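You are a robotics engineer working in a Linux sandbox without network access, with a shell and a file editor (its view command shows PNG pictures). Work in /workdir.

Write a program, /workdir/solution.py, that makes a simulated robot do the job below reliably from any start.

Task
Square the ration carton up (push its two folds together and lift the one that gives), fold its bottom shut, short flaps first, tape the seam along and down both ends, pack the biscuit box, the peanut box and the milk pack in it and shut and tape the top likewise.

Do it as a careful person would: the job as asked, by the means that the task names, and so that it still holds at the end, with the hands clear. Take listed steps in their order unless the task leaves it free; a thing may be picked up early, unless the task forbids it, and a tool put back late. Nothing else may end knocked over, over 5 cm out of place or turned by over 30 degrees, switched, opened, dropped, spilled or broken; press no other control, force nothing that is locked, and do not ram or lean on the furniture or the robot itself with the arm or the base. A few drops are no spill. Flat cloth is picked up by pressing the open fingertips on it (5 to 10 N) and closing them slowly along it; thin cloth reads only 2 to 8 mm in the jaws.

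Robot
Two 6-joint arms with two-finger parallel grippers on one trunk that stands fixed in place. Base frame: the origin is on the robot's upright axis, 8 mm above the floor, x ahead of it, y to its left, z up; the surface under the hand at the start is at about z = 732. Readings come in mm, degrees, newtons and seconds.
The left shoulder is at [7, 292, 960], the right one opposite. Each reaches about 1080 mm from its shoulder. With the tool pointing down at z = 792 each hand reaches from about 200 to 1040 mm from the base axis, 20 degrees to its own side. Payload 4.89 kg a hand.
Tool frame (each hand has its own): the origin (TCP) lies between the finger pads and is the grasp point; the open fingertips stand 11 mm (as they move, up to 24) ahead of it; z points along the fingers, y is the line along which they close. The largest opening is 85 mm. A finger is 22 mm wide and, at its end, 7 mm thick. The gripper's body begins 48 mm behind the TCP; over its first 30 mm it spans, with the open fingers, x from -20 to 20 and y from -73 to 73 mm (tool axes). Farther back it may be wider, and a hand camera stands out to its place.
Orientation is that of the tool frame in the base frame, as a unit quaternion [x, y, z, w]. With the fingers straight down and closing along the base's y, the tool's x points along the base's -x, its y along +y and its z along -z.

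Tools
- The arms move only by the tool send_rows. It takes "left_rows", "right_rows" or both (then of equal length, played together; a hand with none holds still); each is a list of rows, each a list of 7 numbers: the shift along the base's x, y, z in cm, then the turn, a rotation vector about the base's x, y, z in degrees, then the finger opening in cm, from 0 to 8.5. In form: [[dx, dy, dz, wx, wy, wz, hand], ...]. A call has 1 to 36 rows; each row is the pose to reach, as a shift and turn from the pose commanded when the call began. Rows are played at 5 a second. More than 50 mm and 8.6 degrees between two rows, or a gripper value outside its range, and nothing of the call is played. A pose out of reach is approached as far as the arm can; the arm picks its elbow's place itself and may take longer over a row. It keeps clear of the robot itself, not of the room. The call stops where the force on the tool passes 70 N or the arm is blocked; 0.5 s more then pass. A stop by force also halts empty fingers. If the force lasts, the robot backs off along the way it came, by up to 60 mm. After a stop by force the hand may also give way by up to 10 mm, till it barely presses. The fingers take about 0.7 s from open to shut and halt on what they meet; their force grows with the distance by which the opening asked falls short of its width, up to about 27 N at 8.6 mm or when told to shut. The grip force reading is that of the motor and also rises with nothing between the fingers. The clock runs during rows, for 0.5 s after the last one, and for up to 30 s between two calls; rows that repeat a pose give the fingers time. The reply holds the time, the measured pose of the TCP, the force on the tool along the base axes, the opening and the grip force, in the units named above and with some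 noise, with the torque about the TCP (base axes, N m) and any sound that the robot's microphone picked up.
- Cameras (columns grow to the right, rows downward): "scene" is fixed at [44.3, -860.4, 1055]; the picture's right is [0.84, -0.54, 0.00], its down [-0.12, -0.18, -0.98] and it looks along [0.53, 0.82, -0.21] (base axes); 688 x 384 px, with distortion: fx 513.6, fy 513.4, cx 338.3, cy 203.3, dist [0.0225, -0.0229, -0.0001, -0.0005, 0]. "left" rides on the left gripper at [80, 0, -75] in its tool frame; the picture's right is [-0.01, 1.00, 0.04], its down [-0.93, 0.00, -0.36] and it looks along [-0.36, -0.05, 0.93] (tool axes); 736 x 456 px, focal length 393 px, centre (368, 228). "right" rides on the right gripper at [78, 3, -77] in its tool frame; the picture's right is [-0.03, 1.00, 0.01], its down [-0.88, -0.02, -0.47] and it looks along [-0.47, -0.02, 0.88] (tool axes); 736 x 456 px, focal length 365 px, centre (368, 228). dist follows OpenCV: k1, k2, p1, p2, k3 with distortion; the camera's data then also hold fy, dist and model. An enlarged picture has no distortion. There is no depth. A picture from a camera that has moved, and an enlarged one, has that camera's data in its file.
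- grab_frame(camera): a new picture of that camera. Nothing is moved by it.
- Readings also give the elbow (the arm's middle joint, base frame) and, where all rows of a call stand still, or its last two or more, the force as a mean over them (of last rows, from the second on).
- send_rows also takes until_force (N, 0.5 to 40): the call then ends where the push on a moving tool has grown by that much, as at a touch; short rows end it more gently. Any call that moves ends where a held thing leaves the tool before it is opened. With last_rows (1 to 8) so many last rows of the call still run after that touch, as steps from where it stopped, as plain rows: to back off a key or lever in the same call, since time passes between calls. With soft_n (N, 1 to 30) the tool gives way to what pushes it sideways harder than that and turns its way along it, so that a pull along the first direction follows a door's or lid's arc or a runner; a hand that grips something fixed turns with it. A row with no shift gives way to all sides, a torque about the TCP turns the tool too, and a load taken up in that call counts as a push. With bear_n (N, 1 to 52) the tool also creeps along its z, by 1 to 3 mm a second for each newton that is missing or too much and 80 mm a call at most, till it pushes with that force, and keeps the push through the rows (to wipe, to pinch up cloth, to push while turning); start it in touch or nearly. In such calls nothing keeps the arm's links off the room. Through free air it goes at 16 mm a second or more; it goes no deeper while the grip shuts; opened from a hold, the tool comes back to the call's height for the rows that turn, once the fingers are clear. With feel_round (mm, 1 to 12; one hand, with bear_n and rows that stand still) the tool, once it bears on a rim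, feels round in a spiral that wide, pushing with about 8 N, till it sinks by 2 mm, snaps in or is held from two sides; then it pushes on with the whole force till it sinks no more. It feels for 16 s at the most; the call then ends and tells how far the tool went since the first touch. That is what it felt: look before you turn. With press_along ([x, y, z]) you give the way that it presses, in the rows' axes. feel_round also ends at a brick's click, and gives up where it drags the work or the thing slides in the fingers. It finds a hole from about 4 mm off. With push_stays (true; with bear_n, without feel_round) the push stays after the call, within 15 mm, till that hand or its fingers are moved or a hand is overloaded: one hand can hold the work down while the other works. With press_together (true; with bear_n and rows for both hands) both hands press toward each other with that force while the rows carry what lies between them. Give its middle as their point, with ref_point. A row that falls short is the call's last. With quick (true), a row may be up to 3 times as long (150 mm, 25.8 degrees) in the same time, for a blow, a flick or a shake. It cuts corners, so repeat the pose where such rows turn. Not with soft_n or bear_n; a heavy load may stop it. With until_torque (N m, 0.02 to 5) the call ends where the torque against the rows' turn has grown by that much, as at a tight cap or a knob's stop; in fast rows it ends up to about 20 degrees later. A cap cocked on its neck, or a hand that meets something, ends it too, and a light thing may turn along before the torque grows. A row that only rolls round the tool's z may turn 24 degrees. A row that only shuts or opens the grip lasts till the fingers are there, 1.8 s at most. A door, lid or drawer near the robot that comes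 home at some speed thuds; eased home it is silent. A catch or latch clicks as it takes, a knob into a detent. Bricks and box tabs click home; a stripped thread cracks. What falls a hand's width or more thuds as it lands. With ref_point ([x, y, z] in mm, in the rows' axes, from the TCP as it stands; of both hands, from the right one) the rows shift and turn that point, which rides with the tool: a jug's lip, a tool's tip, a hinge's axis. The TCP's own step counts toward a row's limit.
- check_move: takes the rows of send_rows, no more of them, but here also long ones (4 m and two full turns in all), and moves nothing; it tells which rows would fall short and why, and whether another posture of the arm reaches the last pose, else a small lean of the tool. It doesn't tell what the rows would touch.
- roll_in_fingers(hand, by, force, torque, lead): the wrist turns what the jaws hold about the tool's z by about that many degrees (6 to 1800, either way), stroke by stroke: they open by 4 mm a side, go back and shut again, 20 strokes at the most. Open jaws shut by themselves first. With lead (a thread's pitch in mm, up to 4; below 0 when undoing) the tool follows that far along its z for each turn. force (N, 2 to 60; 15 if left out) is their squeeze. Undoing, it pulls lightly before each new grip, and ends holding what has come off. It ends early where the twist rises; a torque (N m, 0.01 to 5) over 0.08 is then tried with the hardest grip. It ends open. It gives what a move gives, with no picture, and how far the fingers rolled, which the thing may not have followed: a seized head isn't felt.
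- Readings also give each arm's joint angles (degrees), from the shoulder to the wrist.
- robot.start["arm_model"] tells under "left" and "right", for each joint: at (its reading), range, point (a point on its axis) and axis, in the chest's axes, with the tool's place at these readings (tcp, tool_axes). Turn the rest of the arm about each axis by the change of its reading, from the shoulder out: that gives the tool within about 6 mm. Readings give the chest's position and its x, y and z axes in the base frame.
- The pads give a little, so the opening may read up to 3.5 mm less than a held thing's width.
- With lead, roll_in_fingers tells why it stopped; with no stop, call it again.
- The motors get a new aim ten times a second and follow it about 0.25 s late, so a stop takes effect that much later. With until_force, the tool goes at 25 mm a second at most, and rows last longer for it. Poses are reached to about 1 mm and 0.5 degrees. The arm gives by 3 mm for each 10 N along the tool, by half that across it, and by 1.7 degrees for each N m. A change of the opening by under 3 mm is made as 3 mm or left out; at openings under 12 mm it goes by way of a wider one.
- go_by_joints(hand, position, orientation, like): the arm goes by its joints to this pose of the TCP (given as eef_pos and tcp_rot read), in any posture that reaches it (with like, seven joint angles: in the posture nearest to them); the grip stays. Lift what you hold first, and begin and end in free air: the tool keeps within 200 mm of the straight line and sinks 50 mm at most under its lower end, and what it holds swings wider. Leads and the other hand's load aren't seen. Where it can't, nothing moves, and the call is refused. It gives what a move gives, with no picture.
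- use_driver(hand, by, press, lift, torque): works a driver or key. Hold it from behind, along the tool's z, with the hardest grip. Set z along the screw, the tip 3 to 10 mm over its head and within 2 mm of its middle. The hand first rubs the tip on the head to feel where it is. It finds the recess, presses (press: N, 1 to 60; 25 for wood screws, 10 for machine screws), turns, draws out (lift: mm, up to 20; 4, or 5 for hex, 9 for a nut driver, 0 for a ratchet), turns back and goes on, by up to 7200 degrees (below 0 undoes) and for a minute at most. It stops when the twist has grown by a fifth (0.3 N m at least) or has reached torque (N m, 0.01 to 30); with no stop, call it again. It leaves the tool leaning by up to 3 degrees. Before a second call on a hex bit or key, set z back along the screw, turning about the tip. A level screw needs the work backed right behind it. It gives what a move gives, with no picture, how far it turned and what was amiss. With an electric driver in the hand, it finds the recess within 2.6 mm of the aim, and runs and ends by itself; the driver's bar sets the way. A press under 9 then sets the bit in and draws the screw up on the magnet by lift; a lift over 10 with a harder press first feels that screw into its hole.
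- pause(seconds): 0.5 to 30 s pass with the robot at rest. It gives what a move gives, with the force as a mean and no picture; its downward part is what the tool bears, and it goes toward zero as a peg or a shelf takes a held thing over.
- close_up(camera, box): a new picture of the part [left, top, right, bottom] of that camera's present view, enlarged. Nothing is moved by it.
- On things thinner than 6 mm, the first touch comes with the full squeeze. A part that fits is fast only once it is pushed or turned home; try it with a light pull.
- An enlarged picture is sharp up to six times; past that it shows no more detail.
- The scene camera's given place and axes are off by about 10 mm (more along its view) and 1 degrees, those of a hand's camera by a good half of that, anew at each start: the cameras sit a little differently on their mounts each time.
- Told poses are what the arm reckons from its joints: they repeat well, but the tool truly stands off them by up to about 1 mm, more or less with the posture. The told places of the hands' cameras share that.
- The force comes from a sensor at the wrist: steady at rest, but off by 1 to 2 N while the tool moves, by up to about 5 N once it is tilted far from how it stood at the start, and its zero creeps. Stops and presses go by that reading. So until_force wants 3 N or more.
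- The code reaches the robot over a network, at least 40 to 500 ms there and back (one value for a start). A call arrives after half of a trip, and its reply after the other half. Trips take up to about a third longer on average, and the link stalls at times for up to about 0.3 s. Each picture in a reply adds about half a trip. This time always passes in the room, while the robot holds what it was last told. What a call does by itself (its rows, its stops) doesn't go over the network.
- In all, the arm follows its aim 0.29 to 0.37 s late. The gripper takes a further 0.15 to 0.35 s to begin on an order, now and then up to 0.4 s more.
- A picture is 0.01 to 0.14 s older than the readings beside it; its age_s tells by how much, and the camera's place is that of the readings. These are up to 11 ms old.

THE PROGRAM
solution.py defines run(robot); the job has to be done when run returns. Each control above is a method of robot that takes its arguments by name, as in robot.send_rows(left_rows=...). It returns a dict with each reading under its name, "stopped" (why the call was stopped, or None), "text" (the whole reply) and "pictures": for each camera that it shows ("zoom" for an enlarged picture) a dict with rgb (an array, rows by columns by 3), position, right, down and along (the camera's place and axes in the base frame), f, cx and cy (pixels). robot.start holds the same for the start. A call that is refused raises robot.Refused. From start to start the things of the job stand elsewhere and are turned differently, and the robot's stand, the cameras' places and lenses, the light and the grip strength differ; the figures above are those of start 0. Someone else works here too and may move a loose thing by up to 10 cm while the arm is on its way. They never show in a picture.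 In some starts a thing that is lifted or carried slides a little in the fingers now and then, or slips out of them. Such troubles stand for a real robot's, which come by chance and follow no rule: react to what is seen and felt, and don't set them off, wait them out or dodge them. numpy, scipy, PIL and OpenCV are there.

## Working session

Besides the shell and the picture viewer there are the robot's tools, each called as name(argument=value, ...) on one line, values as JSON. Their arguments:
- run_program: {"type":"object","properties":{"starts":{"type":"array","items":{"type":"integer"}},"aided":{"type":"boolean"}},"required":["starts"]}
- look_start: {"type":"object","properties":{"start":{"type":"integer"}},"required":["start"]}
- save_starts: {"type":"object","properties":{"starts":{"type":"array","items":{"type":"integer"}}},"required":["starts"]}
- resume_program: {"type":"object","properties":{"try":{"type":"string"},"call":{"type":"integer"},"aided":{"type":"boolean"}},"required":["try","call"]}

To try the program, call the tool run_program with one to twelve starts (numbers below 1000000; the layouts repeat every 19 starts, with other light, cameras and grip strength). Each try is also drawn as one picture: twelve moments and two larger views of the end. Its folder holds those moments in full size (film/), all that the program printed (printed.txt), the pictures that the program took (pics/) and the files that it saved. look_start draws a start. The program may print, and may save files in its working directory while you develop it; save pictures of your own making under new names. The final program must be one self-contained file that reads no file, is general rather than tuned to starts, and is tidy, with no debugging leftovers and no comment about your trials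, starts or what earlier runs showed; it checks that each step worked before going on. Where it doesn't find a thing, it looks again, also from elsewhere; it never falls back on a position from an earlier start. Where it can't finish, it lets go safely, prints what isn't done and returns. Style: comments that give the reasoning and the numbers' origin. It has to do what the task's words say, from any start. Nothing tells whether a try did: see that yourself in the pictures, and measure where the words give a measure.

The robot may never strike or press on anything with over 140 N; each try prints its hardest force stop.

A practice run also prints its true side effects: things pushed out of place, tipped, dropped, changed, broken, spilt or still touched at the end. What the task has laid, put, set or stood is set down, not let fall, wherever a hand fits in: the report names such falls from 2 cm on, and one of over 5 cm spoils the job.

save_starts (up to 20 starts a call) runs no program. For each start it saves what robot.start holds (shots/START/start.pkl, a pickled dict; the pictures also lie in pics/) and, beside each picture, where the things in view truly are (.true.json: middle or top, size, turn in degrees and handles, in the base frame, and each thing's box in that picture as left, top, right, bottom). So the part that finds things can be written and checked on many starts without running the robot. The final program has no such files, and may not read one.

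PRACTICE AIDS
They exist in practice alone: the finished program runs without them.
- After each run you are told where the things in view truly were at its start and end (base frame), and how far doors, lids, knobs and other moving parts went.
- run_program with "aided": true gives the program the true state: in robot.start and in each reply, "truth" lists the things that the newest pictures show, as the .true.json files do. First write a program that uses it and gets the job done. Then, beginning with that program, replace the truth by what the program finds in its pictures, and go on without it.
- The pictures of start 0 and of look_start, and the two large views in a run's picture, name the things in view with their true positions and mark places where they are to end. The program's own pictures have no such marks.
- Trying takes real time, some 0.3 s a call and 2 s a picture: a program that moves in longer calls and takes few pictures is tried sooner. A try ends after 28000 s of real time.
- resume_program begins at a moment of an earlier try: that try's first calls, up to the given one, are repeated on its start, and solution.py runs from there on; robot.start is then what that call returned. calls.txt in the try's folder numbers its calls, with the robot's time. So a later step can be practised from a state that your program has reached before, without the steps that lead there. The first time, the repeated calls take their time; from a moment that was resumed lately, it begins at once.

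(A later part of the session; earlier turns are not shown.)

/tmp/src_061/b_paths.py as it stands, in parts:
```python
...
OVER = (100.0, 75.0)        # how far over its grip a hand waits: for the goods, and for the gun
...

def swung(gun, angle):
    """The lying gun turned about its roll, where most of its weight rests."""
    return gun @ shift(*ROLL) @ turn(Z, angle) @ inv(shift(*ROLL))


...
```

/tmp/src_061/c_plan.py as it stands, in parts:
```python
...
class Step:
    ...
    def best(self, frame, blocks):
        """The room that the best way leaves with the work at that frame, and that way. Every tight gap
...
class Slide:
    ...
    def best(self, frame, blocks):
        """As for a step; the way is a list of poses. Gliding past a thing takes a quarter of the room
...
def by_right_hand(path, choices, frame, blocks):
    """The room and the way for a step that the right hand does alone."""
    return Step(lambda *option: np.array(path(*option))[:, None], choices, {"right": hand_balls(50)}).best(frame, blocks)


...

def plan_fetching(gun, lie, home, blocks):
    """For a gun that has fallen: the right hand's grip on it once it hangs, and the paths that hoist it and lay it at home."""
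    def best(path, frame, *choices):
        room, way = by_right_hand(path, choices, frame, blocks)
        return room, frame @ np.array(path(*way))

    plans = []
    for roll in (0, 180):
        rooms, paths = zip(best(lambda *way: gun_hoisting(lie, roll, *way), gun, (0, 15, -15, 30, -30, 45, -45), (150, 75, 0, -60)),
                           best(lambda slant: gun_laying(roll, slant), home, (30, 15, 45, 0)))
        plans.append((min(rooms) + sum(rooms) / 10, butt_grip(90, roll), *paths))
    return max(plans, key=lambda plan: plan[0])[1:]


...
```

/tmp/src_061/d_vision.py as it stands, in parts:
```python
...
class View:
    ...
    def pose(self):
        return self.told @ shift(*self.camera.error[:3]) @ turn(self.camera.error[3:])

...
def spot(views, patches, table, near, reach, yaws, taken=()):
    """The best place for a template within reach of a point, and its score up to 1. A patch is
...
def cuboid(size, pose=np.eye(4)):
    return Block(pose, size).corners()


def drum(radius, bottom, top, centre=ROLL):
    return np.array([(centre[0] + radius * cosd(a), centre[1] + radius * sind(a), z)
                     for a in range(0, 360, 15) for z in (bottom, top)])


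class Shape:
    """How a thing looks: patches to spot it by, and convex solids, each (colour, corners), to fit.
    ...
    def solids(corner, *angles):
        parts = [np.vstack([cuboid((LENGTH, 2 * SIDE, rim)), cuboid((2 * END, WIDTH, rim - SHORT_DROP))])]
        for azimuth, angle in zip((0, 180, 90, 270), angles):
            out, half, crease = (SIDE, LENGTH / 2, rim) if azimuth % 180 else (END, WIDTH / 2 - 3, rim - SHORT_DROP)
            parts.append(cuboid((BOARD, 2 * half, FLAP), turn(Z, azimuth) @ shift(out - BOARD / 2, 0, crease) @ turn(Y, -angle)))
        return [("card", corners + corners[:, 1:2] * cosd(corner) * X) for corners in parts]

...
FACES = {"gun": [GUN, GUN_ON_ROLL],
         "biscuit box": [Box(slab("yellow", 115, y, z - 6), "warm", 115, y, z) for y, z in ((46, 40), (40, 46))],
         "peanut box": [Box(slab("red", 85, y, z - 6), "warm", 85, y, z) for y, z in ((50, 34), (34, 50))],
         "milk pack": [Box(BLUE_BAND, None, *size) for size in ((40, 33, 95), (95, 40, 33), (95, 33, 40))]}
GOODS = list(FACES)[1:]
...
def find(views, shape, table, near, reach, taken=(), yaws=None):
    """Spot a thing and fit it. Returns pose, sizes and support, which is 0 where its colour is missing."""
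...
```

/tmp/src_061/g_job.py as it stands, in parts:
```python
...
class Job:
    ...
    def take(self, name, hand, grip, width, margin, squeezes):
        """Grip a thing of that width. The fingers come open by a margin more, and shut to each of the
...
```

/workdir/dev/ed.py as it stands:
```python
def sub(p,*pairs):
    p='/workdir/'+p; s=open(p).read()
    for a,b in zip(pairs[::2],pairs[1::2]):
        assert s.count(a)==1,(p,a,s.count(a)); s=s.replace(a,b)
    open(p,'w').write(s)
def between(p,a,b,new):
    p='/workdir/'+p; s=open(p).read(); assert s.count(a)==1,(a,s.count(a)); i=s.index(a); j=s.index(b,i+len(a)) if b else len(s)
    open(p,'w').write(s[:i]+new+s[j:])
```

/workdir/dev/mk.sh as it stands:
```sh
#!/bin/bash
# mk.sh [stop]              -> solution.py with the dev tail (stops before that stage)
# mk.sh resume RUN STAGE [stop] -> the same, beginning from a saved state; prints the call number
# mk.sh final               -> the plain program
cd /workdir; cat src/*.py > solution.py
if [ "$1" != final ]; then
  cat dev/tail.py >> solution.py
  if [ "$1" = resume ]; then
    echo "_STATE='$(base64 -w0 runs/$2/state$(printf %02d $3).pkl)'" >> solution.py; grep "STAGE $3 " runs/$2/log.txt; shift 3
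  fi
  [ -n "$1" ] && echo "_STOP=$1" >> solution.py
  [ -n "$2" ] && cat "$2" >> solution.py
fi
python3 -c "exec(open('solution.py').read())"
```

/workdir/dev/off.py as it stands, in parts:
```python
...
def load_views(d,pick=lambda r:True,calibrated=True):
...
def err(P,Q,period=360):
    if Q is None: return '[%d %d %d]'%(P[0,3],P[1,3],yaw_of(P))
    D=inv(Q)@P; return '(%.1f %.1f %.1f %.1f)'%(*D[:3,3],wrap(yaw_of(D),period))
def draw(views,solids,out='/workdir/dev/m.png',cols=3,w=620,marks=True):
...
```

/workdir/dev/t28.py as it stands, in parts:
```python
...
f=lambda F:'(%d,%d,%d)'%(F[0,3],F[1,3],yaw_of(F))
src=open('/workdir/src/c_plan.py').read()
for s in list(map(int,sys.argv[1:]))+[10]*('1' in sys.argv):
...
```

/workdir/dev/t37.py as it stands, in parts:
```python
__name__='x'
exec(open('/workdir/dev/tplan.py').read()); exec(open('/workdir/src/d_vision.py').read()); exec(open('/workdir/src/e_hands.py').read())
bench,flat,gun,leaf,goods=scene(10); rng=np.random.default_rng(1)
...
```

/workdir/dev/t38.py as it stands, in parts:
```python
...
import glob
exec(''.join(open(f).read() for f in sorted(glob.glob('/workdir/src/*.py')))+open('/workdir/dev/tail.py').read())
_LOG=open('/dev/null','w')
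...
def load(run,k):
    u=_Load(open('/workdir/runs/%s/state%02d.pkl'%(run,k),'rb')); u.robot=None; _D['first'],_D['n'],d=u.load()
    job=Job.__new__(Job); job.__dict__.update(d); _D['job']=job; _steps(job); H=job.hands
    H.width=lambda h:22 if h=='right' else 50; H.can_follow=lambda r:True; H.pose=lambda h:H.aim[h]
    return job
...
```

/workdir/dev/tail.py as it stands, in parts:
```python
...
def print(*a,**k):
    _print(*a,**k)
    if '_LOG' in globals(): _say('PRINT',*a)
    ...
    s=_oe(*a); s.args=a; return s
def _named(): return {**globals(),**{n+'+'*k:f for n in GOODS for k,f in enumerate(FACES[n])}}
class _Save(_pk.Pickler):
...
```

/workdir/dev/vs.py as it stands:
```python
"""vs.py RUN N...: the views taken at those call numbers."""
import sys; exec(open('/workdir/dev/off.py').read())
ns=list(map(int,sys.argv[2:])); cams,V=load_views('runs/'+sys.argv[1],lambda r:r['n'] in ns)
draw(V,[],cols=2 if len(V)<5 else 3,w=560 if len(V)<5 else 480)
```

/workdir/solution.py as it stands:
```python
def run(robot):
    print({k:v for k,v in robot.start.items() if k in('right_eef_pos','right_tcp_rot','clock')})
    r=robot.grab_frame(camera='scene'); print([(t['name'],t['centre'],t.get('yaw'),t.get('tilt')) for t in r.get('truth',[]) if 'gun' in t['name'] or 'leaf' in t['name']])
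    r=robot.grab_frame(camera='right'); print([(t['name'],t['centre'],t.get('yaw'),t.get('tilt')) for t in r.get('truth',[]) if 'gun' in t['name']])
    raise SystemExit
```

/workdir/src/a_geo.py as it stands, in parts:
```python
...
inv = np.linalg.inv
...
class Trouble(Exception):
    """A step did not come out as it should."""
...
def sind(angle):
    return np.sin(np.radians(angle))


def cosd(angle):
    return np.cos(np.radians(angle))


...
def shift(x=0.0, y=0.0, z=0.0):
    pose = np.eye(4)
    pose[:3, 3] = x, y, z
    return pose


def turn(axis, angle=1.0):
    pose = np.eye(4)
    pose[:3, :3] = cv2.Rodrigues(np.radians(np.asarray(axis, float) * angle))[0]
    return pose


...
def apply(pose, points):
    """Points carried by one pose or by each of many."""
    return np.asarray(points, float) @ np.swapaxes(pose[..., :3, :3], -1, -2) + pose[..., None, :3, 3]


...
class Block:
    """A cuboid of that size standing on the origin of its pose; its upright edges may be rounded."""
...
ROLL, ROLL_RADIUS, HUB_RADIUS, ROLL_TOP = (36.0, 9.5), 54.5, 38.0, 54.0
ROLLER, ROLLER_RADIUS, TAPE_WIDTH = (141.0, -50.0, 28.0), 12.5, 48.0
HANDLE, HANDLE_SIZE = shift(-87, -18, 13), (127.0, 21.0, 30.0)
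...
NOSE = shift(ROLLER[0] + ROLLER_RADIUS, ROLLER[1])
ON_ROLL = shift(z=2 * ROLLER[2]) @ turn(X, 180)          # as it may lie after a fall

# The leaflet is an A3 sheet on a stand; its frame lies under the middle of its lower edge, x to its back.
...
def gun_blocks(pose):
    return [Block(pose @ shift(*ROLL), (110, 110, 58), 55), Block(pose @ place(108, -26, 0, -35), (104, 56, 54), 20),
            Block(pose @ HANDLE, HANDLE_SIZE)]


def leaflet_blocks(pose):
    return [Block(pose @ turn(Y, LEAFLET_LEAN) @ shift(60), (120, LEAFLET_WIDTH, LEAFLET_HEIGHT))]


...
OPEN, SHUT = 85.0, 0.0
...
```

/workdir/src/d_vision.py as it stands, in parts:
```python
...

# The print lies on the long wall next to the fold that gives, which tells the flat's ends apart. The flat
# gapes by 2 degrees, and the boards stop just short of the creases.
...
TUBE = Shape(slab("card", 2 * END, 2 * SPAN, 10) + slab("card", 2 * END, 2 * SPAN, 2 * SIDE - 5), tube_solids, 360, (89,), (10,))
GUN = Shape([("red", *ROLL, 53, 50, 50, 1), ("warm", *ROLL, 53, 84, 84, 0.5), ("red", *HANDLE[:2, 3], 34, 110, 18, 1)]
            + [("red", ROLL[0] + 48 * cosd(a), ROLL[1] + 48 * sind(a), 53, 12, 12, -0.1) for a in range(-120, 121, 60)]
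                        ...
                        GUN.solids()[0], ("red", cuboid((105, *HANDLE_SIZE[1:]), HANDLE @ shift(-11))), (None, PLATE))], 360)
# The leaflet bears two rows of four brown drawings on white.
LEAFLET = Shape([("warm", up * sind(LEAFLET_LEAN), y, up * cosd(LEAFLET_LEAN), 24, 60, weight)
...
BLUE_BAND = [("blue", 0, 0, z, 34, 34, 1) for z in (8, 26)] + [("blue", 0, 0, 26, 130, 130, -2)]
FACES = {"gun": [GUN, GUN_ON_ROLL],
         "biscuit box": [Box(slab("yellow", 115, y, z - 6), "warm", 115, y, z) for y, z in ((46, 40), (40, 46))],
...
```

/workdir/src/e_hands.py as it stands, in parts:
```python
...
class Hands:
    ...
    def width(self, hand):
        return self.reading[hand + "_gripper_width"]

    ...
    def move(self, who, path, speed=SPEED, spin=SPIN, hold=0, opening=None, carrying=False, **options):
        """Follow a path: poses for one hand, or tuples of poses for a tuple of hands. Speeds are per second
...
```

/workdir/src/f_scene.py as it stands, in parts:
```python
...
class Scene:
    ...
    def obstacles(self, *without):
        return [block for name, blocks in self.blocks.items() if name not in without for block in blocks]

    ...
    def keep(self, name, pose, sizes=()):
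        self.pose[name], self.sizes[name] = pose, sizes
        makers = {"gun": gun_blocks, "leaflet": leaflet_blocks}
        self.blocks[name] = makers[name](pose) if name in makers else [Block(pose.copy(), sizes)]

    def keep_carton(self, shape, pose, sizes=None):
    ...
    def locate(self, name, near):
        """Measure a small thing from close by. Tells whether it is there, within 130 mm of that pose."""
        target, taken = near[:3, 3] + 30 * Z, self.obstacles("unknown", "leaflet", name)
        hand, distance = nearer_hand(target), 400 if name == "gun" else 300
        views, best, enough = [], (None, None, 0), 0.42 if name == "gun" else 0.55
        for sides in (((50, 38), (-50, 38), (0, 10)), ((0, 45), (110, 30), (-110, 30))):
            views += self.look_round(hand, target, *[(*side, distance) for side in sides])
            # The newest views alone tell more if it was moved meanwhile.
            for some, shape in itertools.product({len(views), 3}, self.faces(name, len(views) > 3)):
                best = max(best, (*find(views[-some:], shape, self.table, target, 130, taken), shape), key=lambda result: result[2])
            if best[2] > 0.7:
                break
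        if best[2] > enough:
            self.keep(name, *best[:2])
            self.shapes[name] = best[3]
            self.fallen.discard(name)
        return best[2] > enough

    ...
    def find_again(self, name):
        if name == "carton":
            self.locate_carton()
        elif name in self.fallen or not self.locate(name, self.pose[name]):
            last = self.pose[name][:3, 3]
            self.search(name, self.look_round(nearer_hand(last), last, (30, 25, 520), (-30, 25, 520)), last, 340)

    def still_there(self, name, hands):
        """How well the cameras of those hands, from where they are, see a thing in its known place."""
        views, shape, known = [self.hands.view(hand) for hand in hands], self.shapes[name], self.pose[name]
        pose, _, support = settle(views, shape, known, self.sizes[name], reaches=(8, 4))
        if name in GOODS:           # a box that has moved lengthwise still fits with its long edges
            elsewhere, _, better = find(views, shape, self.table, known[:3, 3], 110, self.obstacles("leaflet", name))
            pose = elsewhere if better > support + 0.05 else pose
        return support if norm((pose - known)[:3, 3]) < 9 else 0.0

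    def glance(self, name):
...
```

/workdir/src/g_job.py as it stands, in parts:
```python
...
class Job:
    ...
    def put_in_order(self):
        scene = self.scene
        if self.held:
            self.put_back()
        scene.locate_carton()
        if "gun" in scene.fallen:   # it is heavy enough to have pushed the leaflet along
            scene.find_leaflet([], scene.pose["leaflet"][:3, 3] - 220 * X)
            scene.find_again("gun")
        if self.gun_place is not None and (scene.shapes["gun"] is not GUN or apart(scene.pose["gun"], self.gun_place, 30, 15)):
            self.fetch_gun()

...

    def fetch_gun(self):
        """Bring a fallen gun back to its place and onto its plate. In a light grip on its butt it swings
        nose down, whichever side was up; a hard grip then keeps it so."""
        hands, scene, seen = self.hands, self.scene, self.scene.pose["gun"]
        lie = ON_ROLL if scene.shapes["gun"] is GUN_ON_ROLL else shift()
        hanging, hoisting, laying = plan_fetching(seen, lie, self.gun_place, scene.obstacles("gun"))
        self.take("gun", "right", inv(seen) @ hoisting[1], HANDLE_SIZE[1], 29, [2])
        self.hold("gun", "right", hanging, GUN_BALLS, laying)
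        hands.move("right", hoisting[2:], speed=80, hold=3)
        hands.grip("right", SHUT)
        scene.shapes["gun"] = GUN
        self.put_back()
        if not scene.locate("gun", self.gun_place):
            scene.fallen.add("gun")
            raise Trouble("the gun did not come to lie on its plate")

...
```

```bash
cd /workdir && python3 - <<'E'
import pickle
D=pickle.load(open('runs/061_start80/views.pkl','rb'))
print([(v['n'],v['tag'].split('/')[0]) for v in D['views'] if 420<v['n']<450])
print([t for n,T in D['truth'] if 425<n<435 for t in T if 'gun' in t['name']][0])
E
python3 dev/vs.py 061_start80 429 432 435 438 441 444
```

```text
[(423, 'find_again'), (426, 'find_again'), (429, 'locate'), (432, 'locate'), (435, 'locate'), (438, 'locate'), (441, 'locate'), (444, 'locate'), (447, 'search')]
{'name': 'red tape gun', 'centre': [624.0, -566.0, 791.0], 'size': [307.0, 125.0, 58.0], 'yaw': 55.0, 'tilt': 90, 'foot_top_z': [677.0, 904.0], 'handles': [[570.0, -643.0, 773.0]]}
```

View /workdir/dev/m.png

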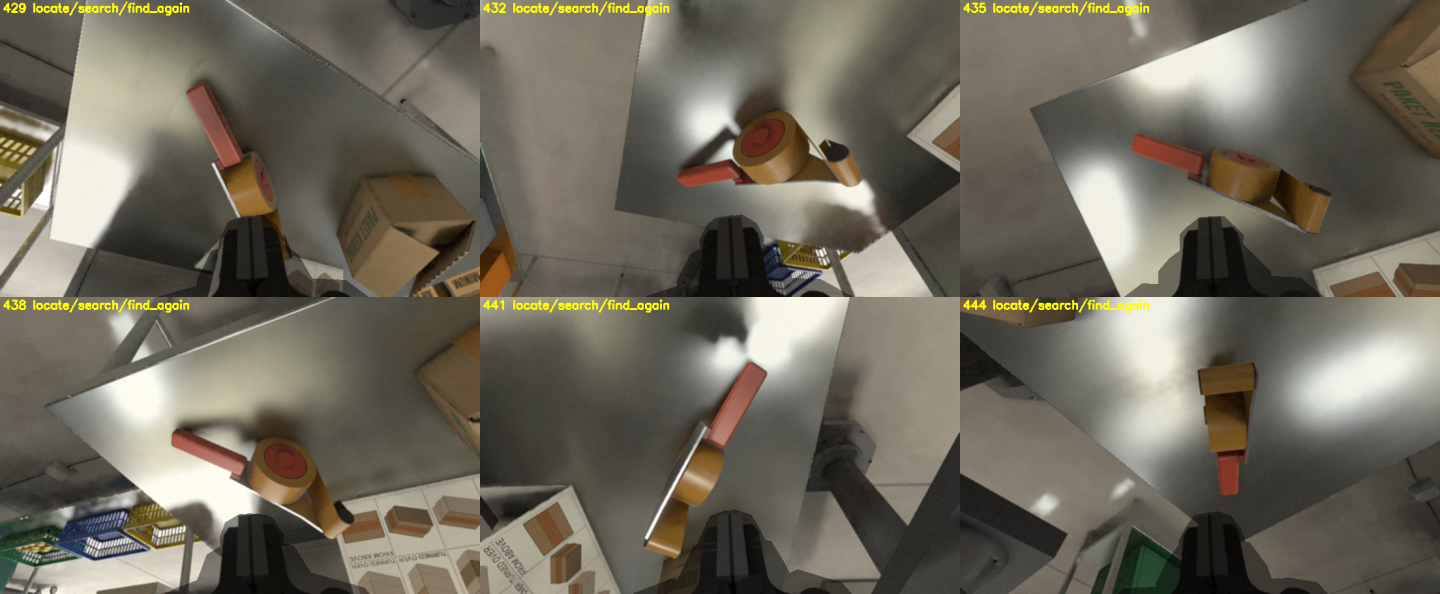

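```bash
cd /workdir && python3 - <<'E'
import sys; sys.path.insert(0,'dev')
from ed import *
sub('src/a_geo.py','''ON_ROLL = shift(z=2 * ROLLER[2]) @ turn(X, 180)          # as it may lie after a fall
''','''# After a fall it may lie on the roll's face, or stand on edge: on the butt and either the roll's rim or the roller.
ON_ROLL = shift(z=2 * ROLLER[2]) @ turn(X, 180)
ON_EDGE = [shift(z=height) @ turn(Y, pitch) @ turn(X, roll) @ shift(z=-ROLLER[2])
           for height, pitch, roll in ((49.7, -22.1, -90), (45.6, -6.6, 90))]
''')
between('src/d_vision.py','GUN = Shape(','# The leaflet bears','''GUN_SOLIDS = [("warm", drum(ROLL_RADIUS, 4, ROLL_TOP)), ("red", drum(HUB_RADIUS, ROLL_TOP, ROLL_TOP)), ("red", cuboid(HANDLE_SIZE, HANDLE))]
GUN = Gun(shift(), GUN_SOLIDS,
          [("red", *ROLL, 53, 50, 50, 1), ("warm", *ROLL, 53, 84, 84, 0.5), ("red", *HANDLE[:2, 3], 34, 110, 18, 1)]
          + [("red", ROLL[0] + 48 * cosd(a), ROLL[1] + 48 * sind(a), 53, 12, 12, -0.1) for a in range(-120, 121, 60)]
          + [("red", -95, HANDLE[1, 3] + side, 34, 90, 10, -0.3) for side in (-28, 28)])
# On its roll the gun is tipped a little by the hub's knob, and the steel plate hides half the roll and the handle's root.
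PLATE = (None, np.array([(-40, -33, 0), (-40, 22, 0), (61, 24, 0), (147, -44, 0), (142, -54, 0), (41, -48, 0)]))
GUN_ON_ROLL = Gun(ON_ROLL, [(colour, apply(shift(-1.5, 0, 2) @ turn(Y, 3), corners)) for colour, corners in (
                      GUN_SOLIDS[0], ("red", cuboid((105, *HANDLE_SIZE[1:]), HANDLE @ shift(-11))), PLATE)],
                  [("red", -98, -18, 22, 100, 18, 1), ("warm", 44, 46, 8, 60, 24, 1), ("warm", 10, -8, 0, 80, 36, -0.5)]
                  + [("red", -98, -18 + side, 22, 90, 10, -0.3) for side in (-28, 28)])
GUN_ON_EDGE = [Gun(lie, GUN_SOLIDS + [PLATE],
                   [("red", -87, -18, 28, 100, 24, 1), ("warm", *ROLL, 28, 90, 40, 1), ("warm", *ROLLER, 20, 40, 0.5)]
                   + [("red", -87, -18, 28 + side, 90, 10, -0.3) for side in (-32, 32)]) for lie in ON_EDGE]
''')
sub('src/d_vision.py','''# The print lies on the long wall''','''class Gun(Shape):
    """The tape gun in one way of resting. Solids and patches are given in its own frame, which lie puts on the table."""

    def __init__(self, lie, solids, patches):
        super().__init__([(colour, *apply(lie, [patch[:3]])[0].round(), *patch[3:]) for colour, *patch in patches],
                         lambda: [(colour, apply(lie, corners)) for colour, corners in solids], 360)
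        self.lie = lie


# The print lies on the long wall''','[GUN, GUN_ON_ROLL]','[GUN, GUN_ON_ROLL, *GUN_ON_EDGE]')
sub('src/f_scene.py','''        makers = {"gun": gun_blocks, "leaflet": leaflet_blocks}
        self.blocks[name] = makers[name](pose) if name in makers else [Block(pose.copy(), sizes)]
''','''        if name in GOODS:
            self.blocks[name] = [Block(pose.copy(), sizes)]
        else:
            self.blocks[name] = gun_blocks(pose @ self.shapes[name].lie) if name == "gun" else leaflet_blocks(pose)
''','''            self.keep(name, *best[:2])
            self.shapes[name] = best[3]
''','''            self.shapes[name] = best[3]
            self.keep(name, *best[:2])
''')
sub('src/b_paths.py','''def swung(''','''def gun_tipping(lie, side, pitch, roll):
    """Take a gun that stands on edge by the handle's root, lean it to one side well past its balance,
    which is at about 25 degrees, and draw the fingers away from under it."""
    grip = shift(*apply(lie, [(-62, HANDLE[1, 3], ROLLER[2])])[0]) @ turn(Y, 180 - pitch) @ turn(Z, roll) @ shift(z=-12)
    leaning = [shift(y=side * ROLLER[2]) @ turn(X, -side * angle) @ shift(y=-side * ROLLER[2]) @ grip for angle in range(0, 46, 9)]
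    return [shift(z=OVER[1]) @ grip, *leaning, leaning[-1] @ shift(z=-90)]


def swung(''')
sub('src/c_plan.py','''def plan_fetching(''','''def plan_tipping(gun, lie, blocks):
    """The path that lays a gun on edge flat, by choice onto its plate."""
    plate = -np.sign(lie[1, 2])
    _, way = by_right_hand(lambda *way: gun_tipping(lie, *way), [(plate, -plate), (30, 15, 45, 0), (0, 180)], gun, blocks)
    return gun @ np.array(gun_tipping(lie, *way))


def plan_fetching(''')
sub('src/g_job.py','''        hands, scene, seen = self.hands, self.scene, self.scene.pose["gun"]
        lie = ON_ROLL if scene.shapes["gun"] is GUN_ON_ROLL else shift()
        hanging, hoisting, laying = plan_fetching(seen, lie, self.gun_place, scene.obstacles("gun"))
''','''        hands, scene, seen = self.hands, self.scene, self.scene.pose["gun"]
        hanging, hoisting, laying = plan_fetching(seen, scene.shapes["gun"].lie, self.gun_place, scene.obstacles("gun"))
''','''        hands.move("right", hoisting[2:], speed=80, hold=3)
        hands.grip("right", SHUT)
        scene.shapes["gun"] = GUN
''','''        scene.shapes["gun"] = GUN
        hands.move("right", hoisting[2:], speed=80, hold=3)
        hands.grip("right", SHUT)
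''','''    def fetch_gun(self):
''','''    def tip_gun(self):
        """Lay a gun that has come to stand on its edge flat."""
        hands, scene, seen = self.hands, self.scene, self.scene.pose["gun"]
        path = plan_tipping(seen, scene.shapes["gun"].lie, scene.obstacles("gun"))
        self.take("gun", "right", inv(seen) @ path[1], HANDLE_SIZE[2], 25, [3])
        scene.keep("gun", seen)
        scene.fallen.add("gun")
        hands.move("right", path[2:-1], spin=20, hold=1)
        hands.grip("right", HANDLE_SIZE[2] + 25)
        hands.move("right", path[-1:], speed=40)
        scene.find_again("gun")

    def fetch_gun(self):
''','''        if self.gun_place is not None and (scene.shapes''','''        if scene.shapes["gun"] in GUN_ON_EDGE:
            self.tip_gun()
        if scene.shapes["gun"] in GUN_ON_EDGE:
            raise Trouble("the gun still stands on its edge")
        if self.gun_place is not None and (scene.shapes''')
sub('dev/tail.py',"for n in GOODS for k,f","for n in FACES for k,f")
E
grep -n "OVER\b" src/*.py | head -3; sed -n '/^def fit_held_gun/,$p' src/d_vision.py
cat > dev/t40.py <<'E'
exec(open('/workdir/dev/off.py').read())
for run,ns in(('061_start80',(423,426)),('061_start80',(429,432,435)),('061_start80',(438,441,444)),('057_start74',None),('057_start62',None)):
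    D=pickle.load(open('runs/%s/views.pkl'%run,'rb'))
    if not ns: ns=[v['n'] for v in D['views'] if v['tag'].startswith('locate/search/find_again')][:3]
    cams,V=load_views('runs/'+run,lambda r:r['n'] in ns); table=D['pose']['carton'][2,3]
    t=[t for n,T in D['truth'] if n in ns for t in T if 'gun' in t['name']][0]; print(run,ns,t['centre'],t['yaw'],t['tilt'])
    for s in FACES['gun']:
        p,sc=spot(V,s.patches,table,t['centre'],200,range(0,360,10)); P,_,su=find(V,s,table,t['centre'],130); print('  ',err(p,None),'%.2f'%sc,err(P,None),'%.2f'%su)
        if ns[0]==429 and s is GUN_ON_EDGE[0]: draw(V,[[(c,apply(P,q)) for c,q in s.solids()]],w=480)
E
python3 dev/t40.py
```

```text
src/b_paths.py:118:OVER = (100.0, 75.0)        # how far over its grip a hand waits: for the goods, and for the gun
src/b_paths.py:168:            for part, height in ((0, OVER[1]), (0, 0), (0.15, 120), (0.5, 240), (1, 310))]
src/b_paths.py:183:    return [shift(z=OVER[1]) @ grip, *leaning, leaning[-1] @ shift(z=-90)]
def fit_held_gun(views, tool, grip):
    """The grip as it is now, and its support. The gun can pivot between the pads and slide along them."""
    solids = GUN.solids()[::2] + [("tape", drum(ROLLER_RADIUS, ROLLER[2] - TAPE_WIDTH / 2, ROLLER[2] + TAPE_WIDTH / 2, ROLLER))]

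    def gun(values):
        return shift(*values[:3]) @ shift(z=12) @ turn(values[3:]) @ shift(z=-12) @ inv(grip)

    def model(values):
        return [(colour, apply(tool @ gun(values), corners)) for colour, corners in solids]

    values, support = max((fit(views, model, (0, 0, 0, 0, pivot, 0), (2, 0.7, 2, 0.3, 5, 0.3), (12, 6, 4))
                           for pivot in (0, 5, 10, 16)), key=lambda result: result[1])
    return inv(gun(values)), support


061_start80 (423, 426) [624.0, -566.0, 791.0] 55.0 90
   [618 -560 50] 0.58 [622 -570 43] 0.13
   [588 -572 80] 0.66 [593 -549 79] 0.26
   [624 -566 50] 0.90 [623 -565 55] 0.52
   [618 -590 50] 0.79 [616 -579 55] 0.29
061_start80 (429, 432, 435) [624.0, -566.0, 791.0] 55.0 90
   [618 -560 50] 0.71 [619 -561 49] 0.18
   [588 -560 80] 0.66 [587 -560 76] 0.25
   [630 -566 50] 0.93 [623 -564 55] 0.67
   [630 -578 50] 0.89 [618 -584 52] 0.26
061_start80 (438, 441, 444) [624.0, -566.0, 791.0] 55.0 90
   [618 -560 50] 0.61 [618 -560 50] 0.09
   [594 -560 80] 0.65 [575 -573 81] 0.23
   [618 -572 59] 0.89 [622 -565 55] 0.41
   [612 -578 59] 0.77 [600 -597 55] 0.22
057_start74 [301, 304, 307] [629.0, -204.0, 761.0] 109.0 0
   [623 -198 110] 0.97 [628 -205 109] 0.77
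   [683 -246 -50] 0.63 [677 -239 -39] 0.24
   [617 -216 130] 0.78 [633 -205 114] 0.16
   [617 -204 130] 0.84 [621 -202 124] 0.24
057_start62 [468, 471, 474] [963.0, -588.0, 773.0] 63.0 0
   [963 -588 59] 0.94 [962 -586 63] 0.78
   [909 -588 100] 0.66 [971 -645 -100] 0.12
   [963 -594 70] 0.74 [969 -591 65] 0.17
   [939 -642 80] 0.78 [939 -646 77] 0.18
```

View /workdir/dev/m.png

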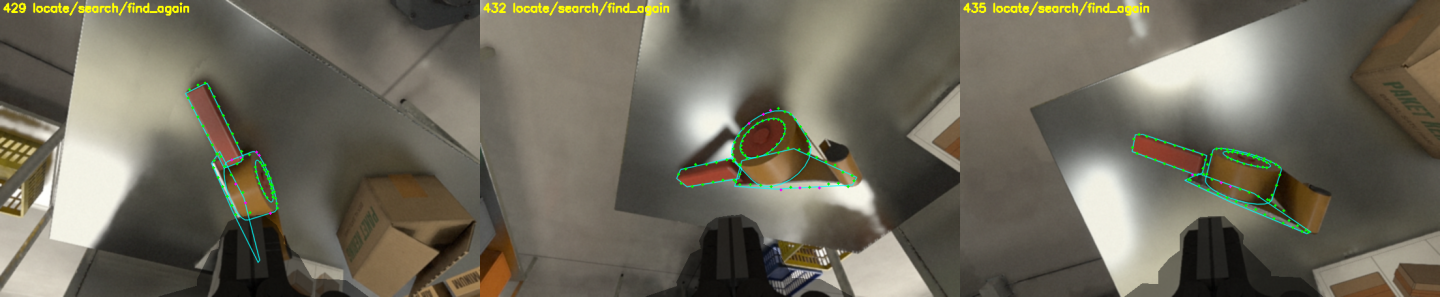

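```bash
cd /workdir && cat > dev/x_fell.py <<'E'

# dev: resumed right after a slip of the gun
_init2=Job.__init__
def _init3(job,robot):
    _init2(job,robot); h=job.hands
    h.aim={k:h.pose(k) for k in HANDS}; h.opening={k:min(OPEN,h.width(k)) for k in HANDS}
    if job.gun_place is None: job.gun_place=job.scene.pose['gun']
    job.held=('gun','right',None); t=job.tape
    def once(rim):
        job.tape=t; raise Trouble('dev: slipped')
    job.tape=once
Job.__init__=_init3
E
dev/mk.sh resume 061_start80 17 99 dev/x_fell.py
```

```text
394 # STAGE 17 tape the top
```

resume_program(try="061_start80", call=409, aided=true)

```text
start 80: the program ran to its end; ended at 766 s after 0 calls; force stops 0; side effects: none; picture: runs/063_start80/film.png
truly, at the start (base frame, mm): ration carton middle [665.0, -163.0, 743.0], turned -117.0 degrees; biscuit box middle [578.0, 8.0, 762.0], turned 9.0 degrees; ration carton inside top [621.0, -141.0, 815.0], turned -117.0 degrees; peanut box middle [635.0, 165.0, 759.0], turned 126.0 degrees; milk pack middle [809.0, 79.0, 789.0], turned 66.0 degrees; ration carton back top flap middle [684.0, -329.0, 752.0], turned to 0.0 degrees (shut 90.0, open 0.0); ration carton back wall middle [603.0, -288.0, 752.0], turned to 178.0 degrees (shut 90.0, open 0.0); ration carton back bottom flap middle [521.0, -247.0, 752.0], turned to 0.0 degrees (shut 90.0, open 0.0); ration carton front top flap middle [747.0, -204.0, 743.0], turned to 0.0 degrees (shut 90.0, open 0.0); red tape gun middle [657.0, -584.0, 770.0], turned 63.0 degrees; ration carton left top flap middle [759.0, -171.0, 749.0], turned to 0.0 degrees (shut 90.0, open 0.0); ration carton left wall middle [681.0, -132.0, 749.0], turned to 2.0 degrees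 (shut 90.0, open 0.0); ration carton front bottom flap middle [584.0, -122.0, 743.0], turned to 0.0 degrees (shut 90.0, open 0.0); ration carton left bottom flap middle [603.0, -93.0, 749.0], turned to 0.0 degrees (shut 90.0, open 0.0); leaflet middle [990.0, -264.0, 874.0], turned -92.0 degrees
truly, at the end (base frame, mm): ration carton middle [590.0, -136.0, 799.0], turned 28.0 degrees; biscuit box middle [577.0, -220.0, 769.0], turned 118.0 degrees; ration carton inside top [624.0, -199.0, 749.0], turned 28.0 degrees; peanut box middle [672.0, -174.0, 766.0], turned 117.0 degrees; milk pack middle [622.0, -196.0, 793.0], turned 118.0 degrees; ration carton back top flap middle [649.0, -237.0, 878.0], turned to 48.7 degrees (shut 90.0, open 0.0); ration carton back wall middle [662.0, -260.0, 799.0], turned to 92.4 degrees (shut 90.0, open 0.0); ration carton right top flap middle [690.0, -166.0, 851.0], turned to 88.5 degrees (shut 90.0, open 0.0); red tape gun middle [624.0, -566.0, 791.0], turned 55.0 degrees; leaflet middle [994.0, -263.0, 874.0], turned -90.0 degrees; ration carton left top flap middle [562.0, -230.0, 851.0], turned to 88.5 degrees (shut 90.0, open 0.0); ration carton front top flap middle [602.0, -158.0, 879.0], turned to 45.8 degrees (shut 90.0, open 0.0); ration carton back bottom flap middle [645.0, -229.0, 743.0], turned to 90.1 degrees (shut 90.0, open 0.0); ration carton left wall middle [531.0, -248.0, 799.0], turned to 87.6 degrees (shut 90.0, open 0.0); ration carton left bottom flap middle [562.0, -230.0, 747.0], turned to 89.8 degrees (shut 90.0, open 0.0); ration carton front bottom flap middle [607.0, -167.0, 743.0], turned to 90.1 degrees (shut 90.0, open 0.0)
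truly, parts that move: ration carton back top flap turns from 90 (shut) to 0 (open) degrees: 0 at the start, -88.4 to 85.4 on the way, 48.7 at the end; ration carton back wall turns from 90 (shut) to 0 (open) degrees: 178 at the start, 45.4 to 178 on the way, 92.4 at the end; ration carton back bottom flap turns from 90 (shut) to 0 (open) degrees: 0 at the start, 0 to 90.3 on the way, 90.1 at the end; ration carton front top flap turns from 90 (shut) to 0 (open) degrees: 0 at the start, -88.3 to 82.6 on the way, 45.8 at the end; ration carton left top flap turns from 90 (shut) to 0 (open) degrees: 0 at the start, -0.5 to 146.6 on the way, 88.5 at the end; ration carton left wall turns from 90 (shut) to 0 (open) degrees: 2 at the start, 2 to 134.6 on the way, 87.6 at the end; ration carton front bottom flap turns from 90 (shut) to 0 (open) degrees: 0 at the start, -0.3 to 90.3 on the way, 90.1 at the end; ration carton left bottom flap turns from 90 (shut) to 0 (open) degrees: 0 at the start, 0 to 144.2 on the way, 89.8 at the end
Traceback (most recent call last):
  File "solution.py", line 2407, in run
    try: _run(robot)
         ~~~~^^^^^^^
  File "solution.py", line 2305, in run
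    job.persist(stage)
    ~~~~~~~~~~~^^^^^^^
  File "solution.py", line 1737, in persist
    return stage()
  File "solution.py", line 2396, in new
    _Save(open('state%02d.pkl'%k,'wb')).dump((k,_D['n'],{a:b for a,b in job.__dict__.items() if a!='steps'}))
    ~~~~~~~~~~~~~~~~~~~~~~~~~~~~~~~~~~~~~~~~^^^^^^^^^^^^^^^^^^^^^^^^^^^^^^^^^^^^^^^^^^^^^^^^^^^^^^^^^^^^^^^^^
AttributeError: Can't get local object '_init3.<locals>.once'
real 0
```

```bash
cd /workdir && sed -i "s/    job.tape=once/    job.tape=once; _D['k']=_D['first']/; s/job.tape=t; raise/del job.tape; raise/" dev/x_fell.py && dev/mk.sh resume 061_start80 17 99 dev/x_fell.py
```

```text
394 # STAGE 17 tape the top
```

resume_program(try="061_start80", call=409, aided=true)

```text
start 80: the program ran to its end; ended at 984 s after 114 calls; force stops 0; side effects: none; picture: runs/064_start80/film.png
truly, at the start (base frame, mm): ration carton middle [665.0, -163.0, 743.0], turned -117.0 degrees; biscuit box middle [578.0, 8.0, 762.0], turned 9.0 degrees; ration carton inside top [621.0, -141.0, 815.0], turned -117.0 degrees; peanut box middle [635.0, 165.0, 759.0], turned 126.0 degrees; milk pack middle [809.0, 79.0, 789.0], turned 66.0 degrees; ration carton back top flap middle [684.0, -329.0, 752.0], turned to 0.0 degrees (shut 90.0, open 0.0); ration carton back wall middle [603.0, -288.0, 752.0], turned to 178.0 degrees (shut 90.0, open 0.0); ration carton back bottom flap middle [521.0, -247.0, 752.0], turned to 0.0 degrees (shut 90.0, open 0.0); ration carton front top flap middle [747.0, -204.0, 743.0], turned to 0.0 degrees (shut 90.0, open 0.0); red tape gun middle [657.0, -584.0, 770.0], turned 63.0 degrees; ration carton left top flap middle [759.0, -171.0, 749.0], turned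 to 0.0 degrees (shut 90.0, open 0.0); ration carton left wall middle [681.0, -132.0, 749.0], turned to 2.0 degrees (shut 90.0, open 0.0); ration carton front bottom flap middle [584.0, -122.0, 743.0], turned to 0.0 degrees (shut 90.0, open 0.0); ration carton left bottom flap middle [603.0, -93.0, 749.0], turned to 0.0 degrees (shut 90.0, open 0.0); leaflet middle [990.0, -264.0, 874.0], turned -92.0 degrees
truly, at the end (base frame, mm): ration carton middle [591.0, -136.0, 799.0], turned 28.0 degrees; red tape gun middle [660.0, -576.0, 770.0], turned 63.0 degrees
truly, parts that move: ration carton back top flap turns from 90 (shut) to 0 (open) degrees: 0 at the start, 0 to 90.3 on the way, 90.3 at the end; ration carton back wall turns from 90 (shut) to 0 (open) degrees: 178 at the start, 92.4 to 178 on the way, 92.4 at the end; ration carton back bottom flap turns from 90 (shut) to 0 (open) degrees: 0 at the start, 0 to 90.1 on the way, 90 at the end; ration carton front top flap turns from 90 (shut) to 0 (open) degrees: 0 at the start, 0 to 90.3 on the way, 90.3 at the end; ration carton left top flap turns from 90 (shut) to 0 (open) degrees: 0 at the start, 0 to 90.1 on the way, 90 at the end; ration carton left wall turns from 90 (shut) to 0 (open) degrees: 2 at the start, 2 to 87.6 on the way, 87.6 at the end; ration carton front bottom flap turns from 90 (shut) to 0 (open) degrees: 0 at the start, 0 to 90.1 on the way, 90.1 at the end; ration carton left bottom flap turns from 90 (shut) to 0 (open) degrees: 0 at the start, 0 to 0 on the way, 0 at the end
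Letting go, because dev: slipped.
real 265
```

```bash
cd /workdir && grep "tip_gun\|MOVED\|PRINT\|tape heard\|tape bare\|held gun\|fetch_gun" runs/064_start80/log.txt | grep -v " T/locate\|spot" | cut -c1-175 | head -40; cat dev/sum.sh
```

```text
394 # PRINT Letting go, because dev: slipped.
423 # still gun hover/take/fetch_gun 0.71
424 t807 take/fetch_gun/put_in_order L(-0.3 -0.3 -0.7) R(0.3 -1.0 0.1) g0,0 w 50.3 49.6  
425 t810 grip/take/fetch_gun L(-0.6 -0.4 -0.8) R(0.5 -1.5 0.8) g0,17 w 50.3 21.9  
426 t816 fetch_gun/put_in_order/persist L(-0.4 -1.0 -0.4) R(0.1 0.0 -4.3) g0,18 w 50.3 21.9  
427 t818 grip/fetch_gun/put_in_order L(-0.3 -0.9 -0.6) R(-0.1 0.0 -4.2) g0,43 w 50.3 21.9  
430 t827 put_back/fetch_gun/put_in_order L(-0.3 -0.6 -0.7) R(1.1 0.6 0.1) g0,43 w 50.3 21.9  
431 t830 touch/put_back/fetch_gun L(-0.5 -0.6 -0.6) R(0.9 0.0 -1.7) g0,43 w 50.3 21.9  ['stopped in row 11 (right hand): touch']
433 t833 put_back/fetch_gun/put_in_order L(-0.3 -0.7 -0.3) R(0.2 -0.2 -0.4) g0,0 w 50.3 50.3  
436 = MOVED red tape gun (array([ 761., -553.,  770.]), 1.0, 0) -> (array([ 661., -575.,  770.]), 63.0, 0)
442 # fit locate/fetch_gun/put_in_order (660.3 -573.3 740.9 62.9) [] 0.88 from 
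465 # held gun [[-0.7 -1.5  8.9]] 0.45
490 # tape heard [True, True, True]
506 # tape bare False
508 # PRINT real 265
#!/bin/bash
# sum.sh RUNPREFIX: troubles, moves, check refusals per try
for d in /workdir/runs/$1*; do echo "== $(basename $d) $(grep STAGE $d/log.txt | tail -1) $(grep -E ' t[0-9]+ ' $d/log.txt | tail -1 | cut -d' ' -f2) checks $(grep -c 'CHECK.*would' $d/log.txt)"; grep -E "PRINT [LN]|would meet|out of reach|bare True|False.*\]$|thud|left the tool" $d/log.txt | grep -v "CHECK\|run_tape.*left hand.*left the tool" | cut -c1-${W:-150} | head -${H:-8}; grep -A12 Traceback $d/printed.txt | tail -4; done
```

```bash
cd /workdir && head -32 runs/064_start80/log.txt | cut -c1-170; python3 - <<'E'
import pickle
D=pickle.load(open('runs/064_start80/views.pkl','rb'))
print([(n,t['centre'],t['yaw'],t['tilt']) for n,T in D['truth'] if n<425 for t in T if 'gun' in t['name']])
E
head -5 runs/064_start80/calls.txt; grep -A8 "^409 t" runs/061_start80/log.txt | cut -c1-150
```

```text
394 # PRINT Letting go, because dev: slipped.
395 t767 let_go/persist L(-0.3 -0.1 -0.8) R(0.0 -1.0 -0.1) g0,0 w 50.0 21.9  
397 t771 T/let_go L(0.4 0.0 -0.6) R(-0.2 -0.1 -0.3) g0,0 w 50.0 21.9  
399 t774 T/locate_carton L(-0.2 0.6 -0.4) R(0.4 -0.6 0.0) g35,34 w 0.0 0.0  
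400 = W87 B - - - 90 T 88 88 45 48 C[590, -136, 799] y28.0 t90 M[ 626.  -198.5  799. ]
401 # fit locate_carton/put_in_order/persist (624.6 -197.0 740.9 -152.3) [91.7 89.9 89.8 50.1 47.3] 0.90 from (624.5 -197.0 740.9 -152.2)
403 t778 T/find_leaflet L(-1.3 0.5 -1.6) R(0.4 -0.3 0.0) g36,34 w 0.0 0.0  
405 = W- B - - - 90 T 88 88 45 48 C[590, -136, 799] y28.0 t90
405 # spot find_leaflet/put_in_order/persist (941.5 -273.9 740.9 12.0) 0.75
407 t784 T/find_again L(0.0 -0.7 -0.8) R(0.8 -0.9 0.2) g35,34 w 0.0 0.0  
408 = W- B - - - - T 88 88 45 48 C[590, -136, 799] y28.0 t90
410 t787 T/find_again L(-0.5 -0.3 -0.5) R(0.4 -0.5 0.2) g36,34 w 0.0 0.0  
411 = W- B - 89 90 90 T 88 88 45 48 C[590, -136, 799] y28.0 t90
411 # spot <genexpr>/search/find_again (760.9 -552.5 740.9 0.0) 0.96
411 # spot <genexpr>/search/find_again (700.9 -516.5 740.9 50.0) 0.62
411 # spot <genexpr>/search/find_again (766.9 -552.5 740.9 10.0) 0.76
411 # spot <genexpr>/search/find_again (760.9 -558.5 740.9 10.0) 0.74
413 t791 T/locate L(-0.4 -0.8 -1.0) R(0.9 -0.5 0.6) g35,34 w 0.0 0.0  
414 = W- B - - - - T - - - 48 C[590, -136, 799] y28.0 t90
416 t795 T/locate L(-0.5 -0.9 -0.3) R(-0.4 -1.6 0.1) g35,34 w 0.0 0.0  
417 = W- B - - - 90 T 88 88 45 48 C[590, -136, 799] y28.0 t90
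419 t799 T/locate L(-0.5 -0.6 -1.0) R(0.8 -0.5 -0.7) g35,34 w 0.0 0.0  
420 = W- B - - - - T 88 - - 48 C[590, -136, 799] y28.0 t90
420 # spot find/locate/search (760.9 -552.5 740.9 0.0) 0.96
420 # fit locate/search/find_again (760.9 -550.9 740.9 1.1) [] 0.90 from 
420 # spot find/locate/search (712.9 -510.5 740.9 48.0) 0.63
420 # fit locate/search/find_again (714.9 -515.8 740.9 48.6) [] 0.24 from 
420 # spot find/locate/search (772.9 -558.5 740.9 6.0) 0.81
420 # fit locate/search/find_again (758.2 -556.4 740.9 8.8) [] 0.22 from 
420 # spot find/locate/search (760.9 -564.5 740.9 6.0) 0.83
420 # fit locate/search/find_again (762.6 -559.3 740.9 4.4) [] 0.22 from 
422 t802 T/hover L(-0.4 -0.6 -0.6) R(0.0 -0.7 -0.4) g0,0 w 50.3 49.6  
[(408, [761.0, -553.0, 770.0], 1.0, 0), (411, [761.0, -553.0, 770.0], 1.0, 0), (414, [761.0, -553.0, 770.0], 1.0, 0), (417, [761.0, -553.0, 770.0], 1.0, 0), (420, [761.0, -553.0, 770.0], 1.0, 0), (423, [761.0, -553.0, 770.0], 1.0, 0)]
1 2.2 s send_rows
2 2.5 s check_move
3 5.0 s send_rows
4 5.2 s grab_frame
5 5.7 s grab_frame
409 t766 lay_strip/tape/persist L(0.0 0.0 -0.8) R(-0.3 -0.7 -0.3) g0,35 w 50.0 0.0  ['stopped in row 12 (right hand): the held thing left the tool']
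409 # PRINT Letting go, because the load slipped from the fingers.
410 t767 let_go/persist L(-0.2 -0.4 -1.2) R(0.5 -1.0 -0.2) g0,36 w 50.0 0.0  
412 t770 T/let_go L(-0.4 -0.4 -1.0) R(0.4 0.0 0.1) g0,35 w 50.0 0.0  
414 t774 T/locate_carton L(-0.4 0.5 0.0) R(1.0 -0.3 0.7) g35,35 w 0.0 0.0  
415 = MOVED red tape gun (array([ 694., -524.,  770.]), 62.0, 0) -> (array([ 624., -566.,  791.]), 55.0, 90)
416 # fit locate_carton/put_in_order/persist (624.6 -197.0 740.9 -152.1) [91.7 89.9 89.8 49.4 46.9] 0.86 from (624.5 -197.0 740.9 -152.2)
418 t777 T/find_leaflet L(-1.4 0.3 -1.4) R(0.1 -0.5 0.4) g36,36 w 0.0 0.0  
419 = W87 B - - 90 90 T 88 88 45 48 C[590, -136, 799] y28.0 t90 M[ 626.  -198.5  799. ]
```

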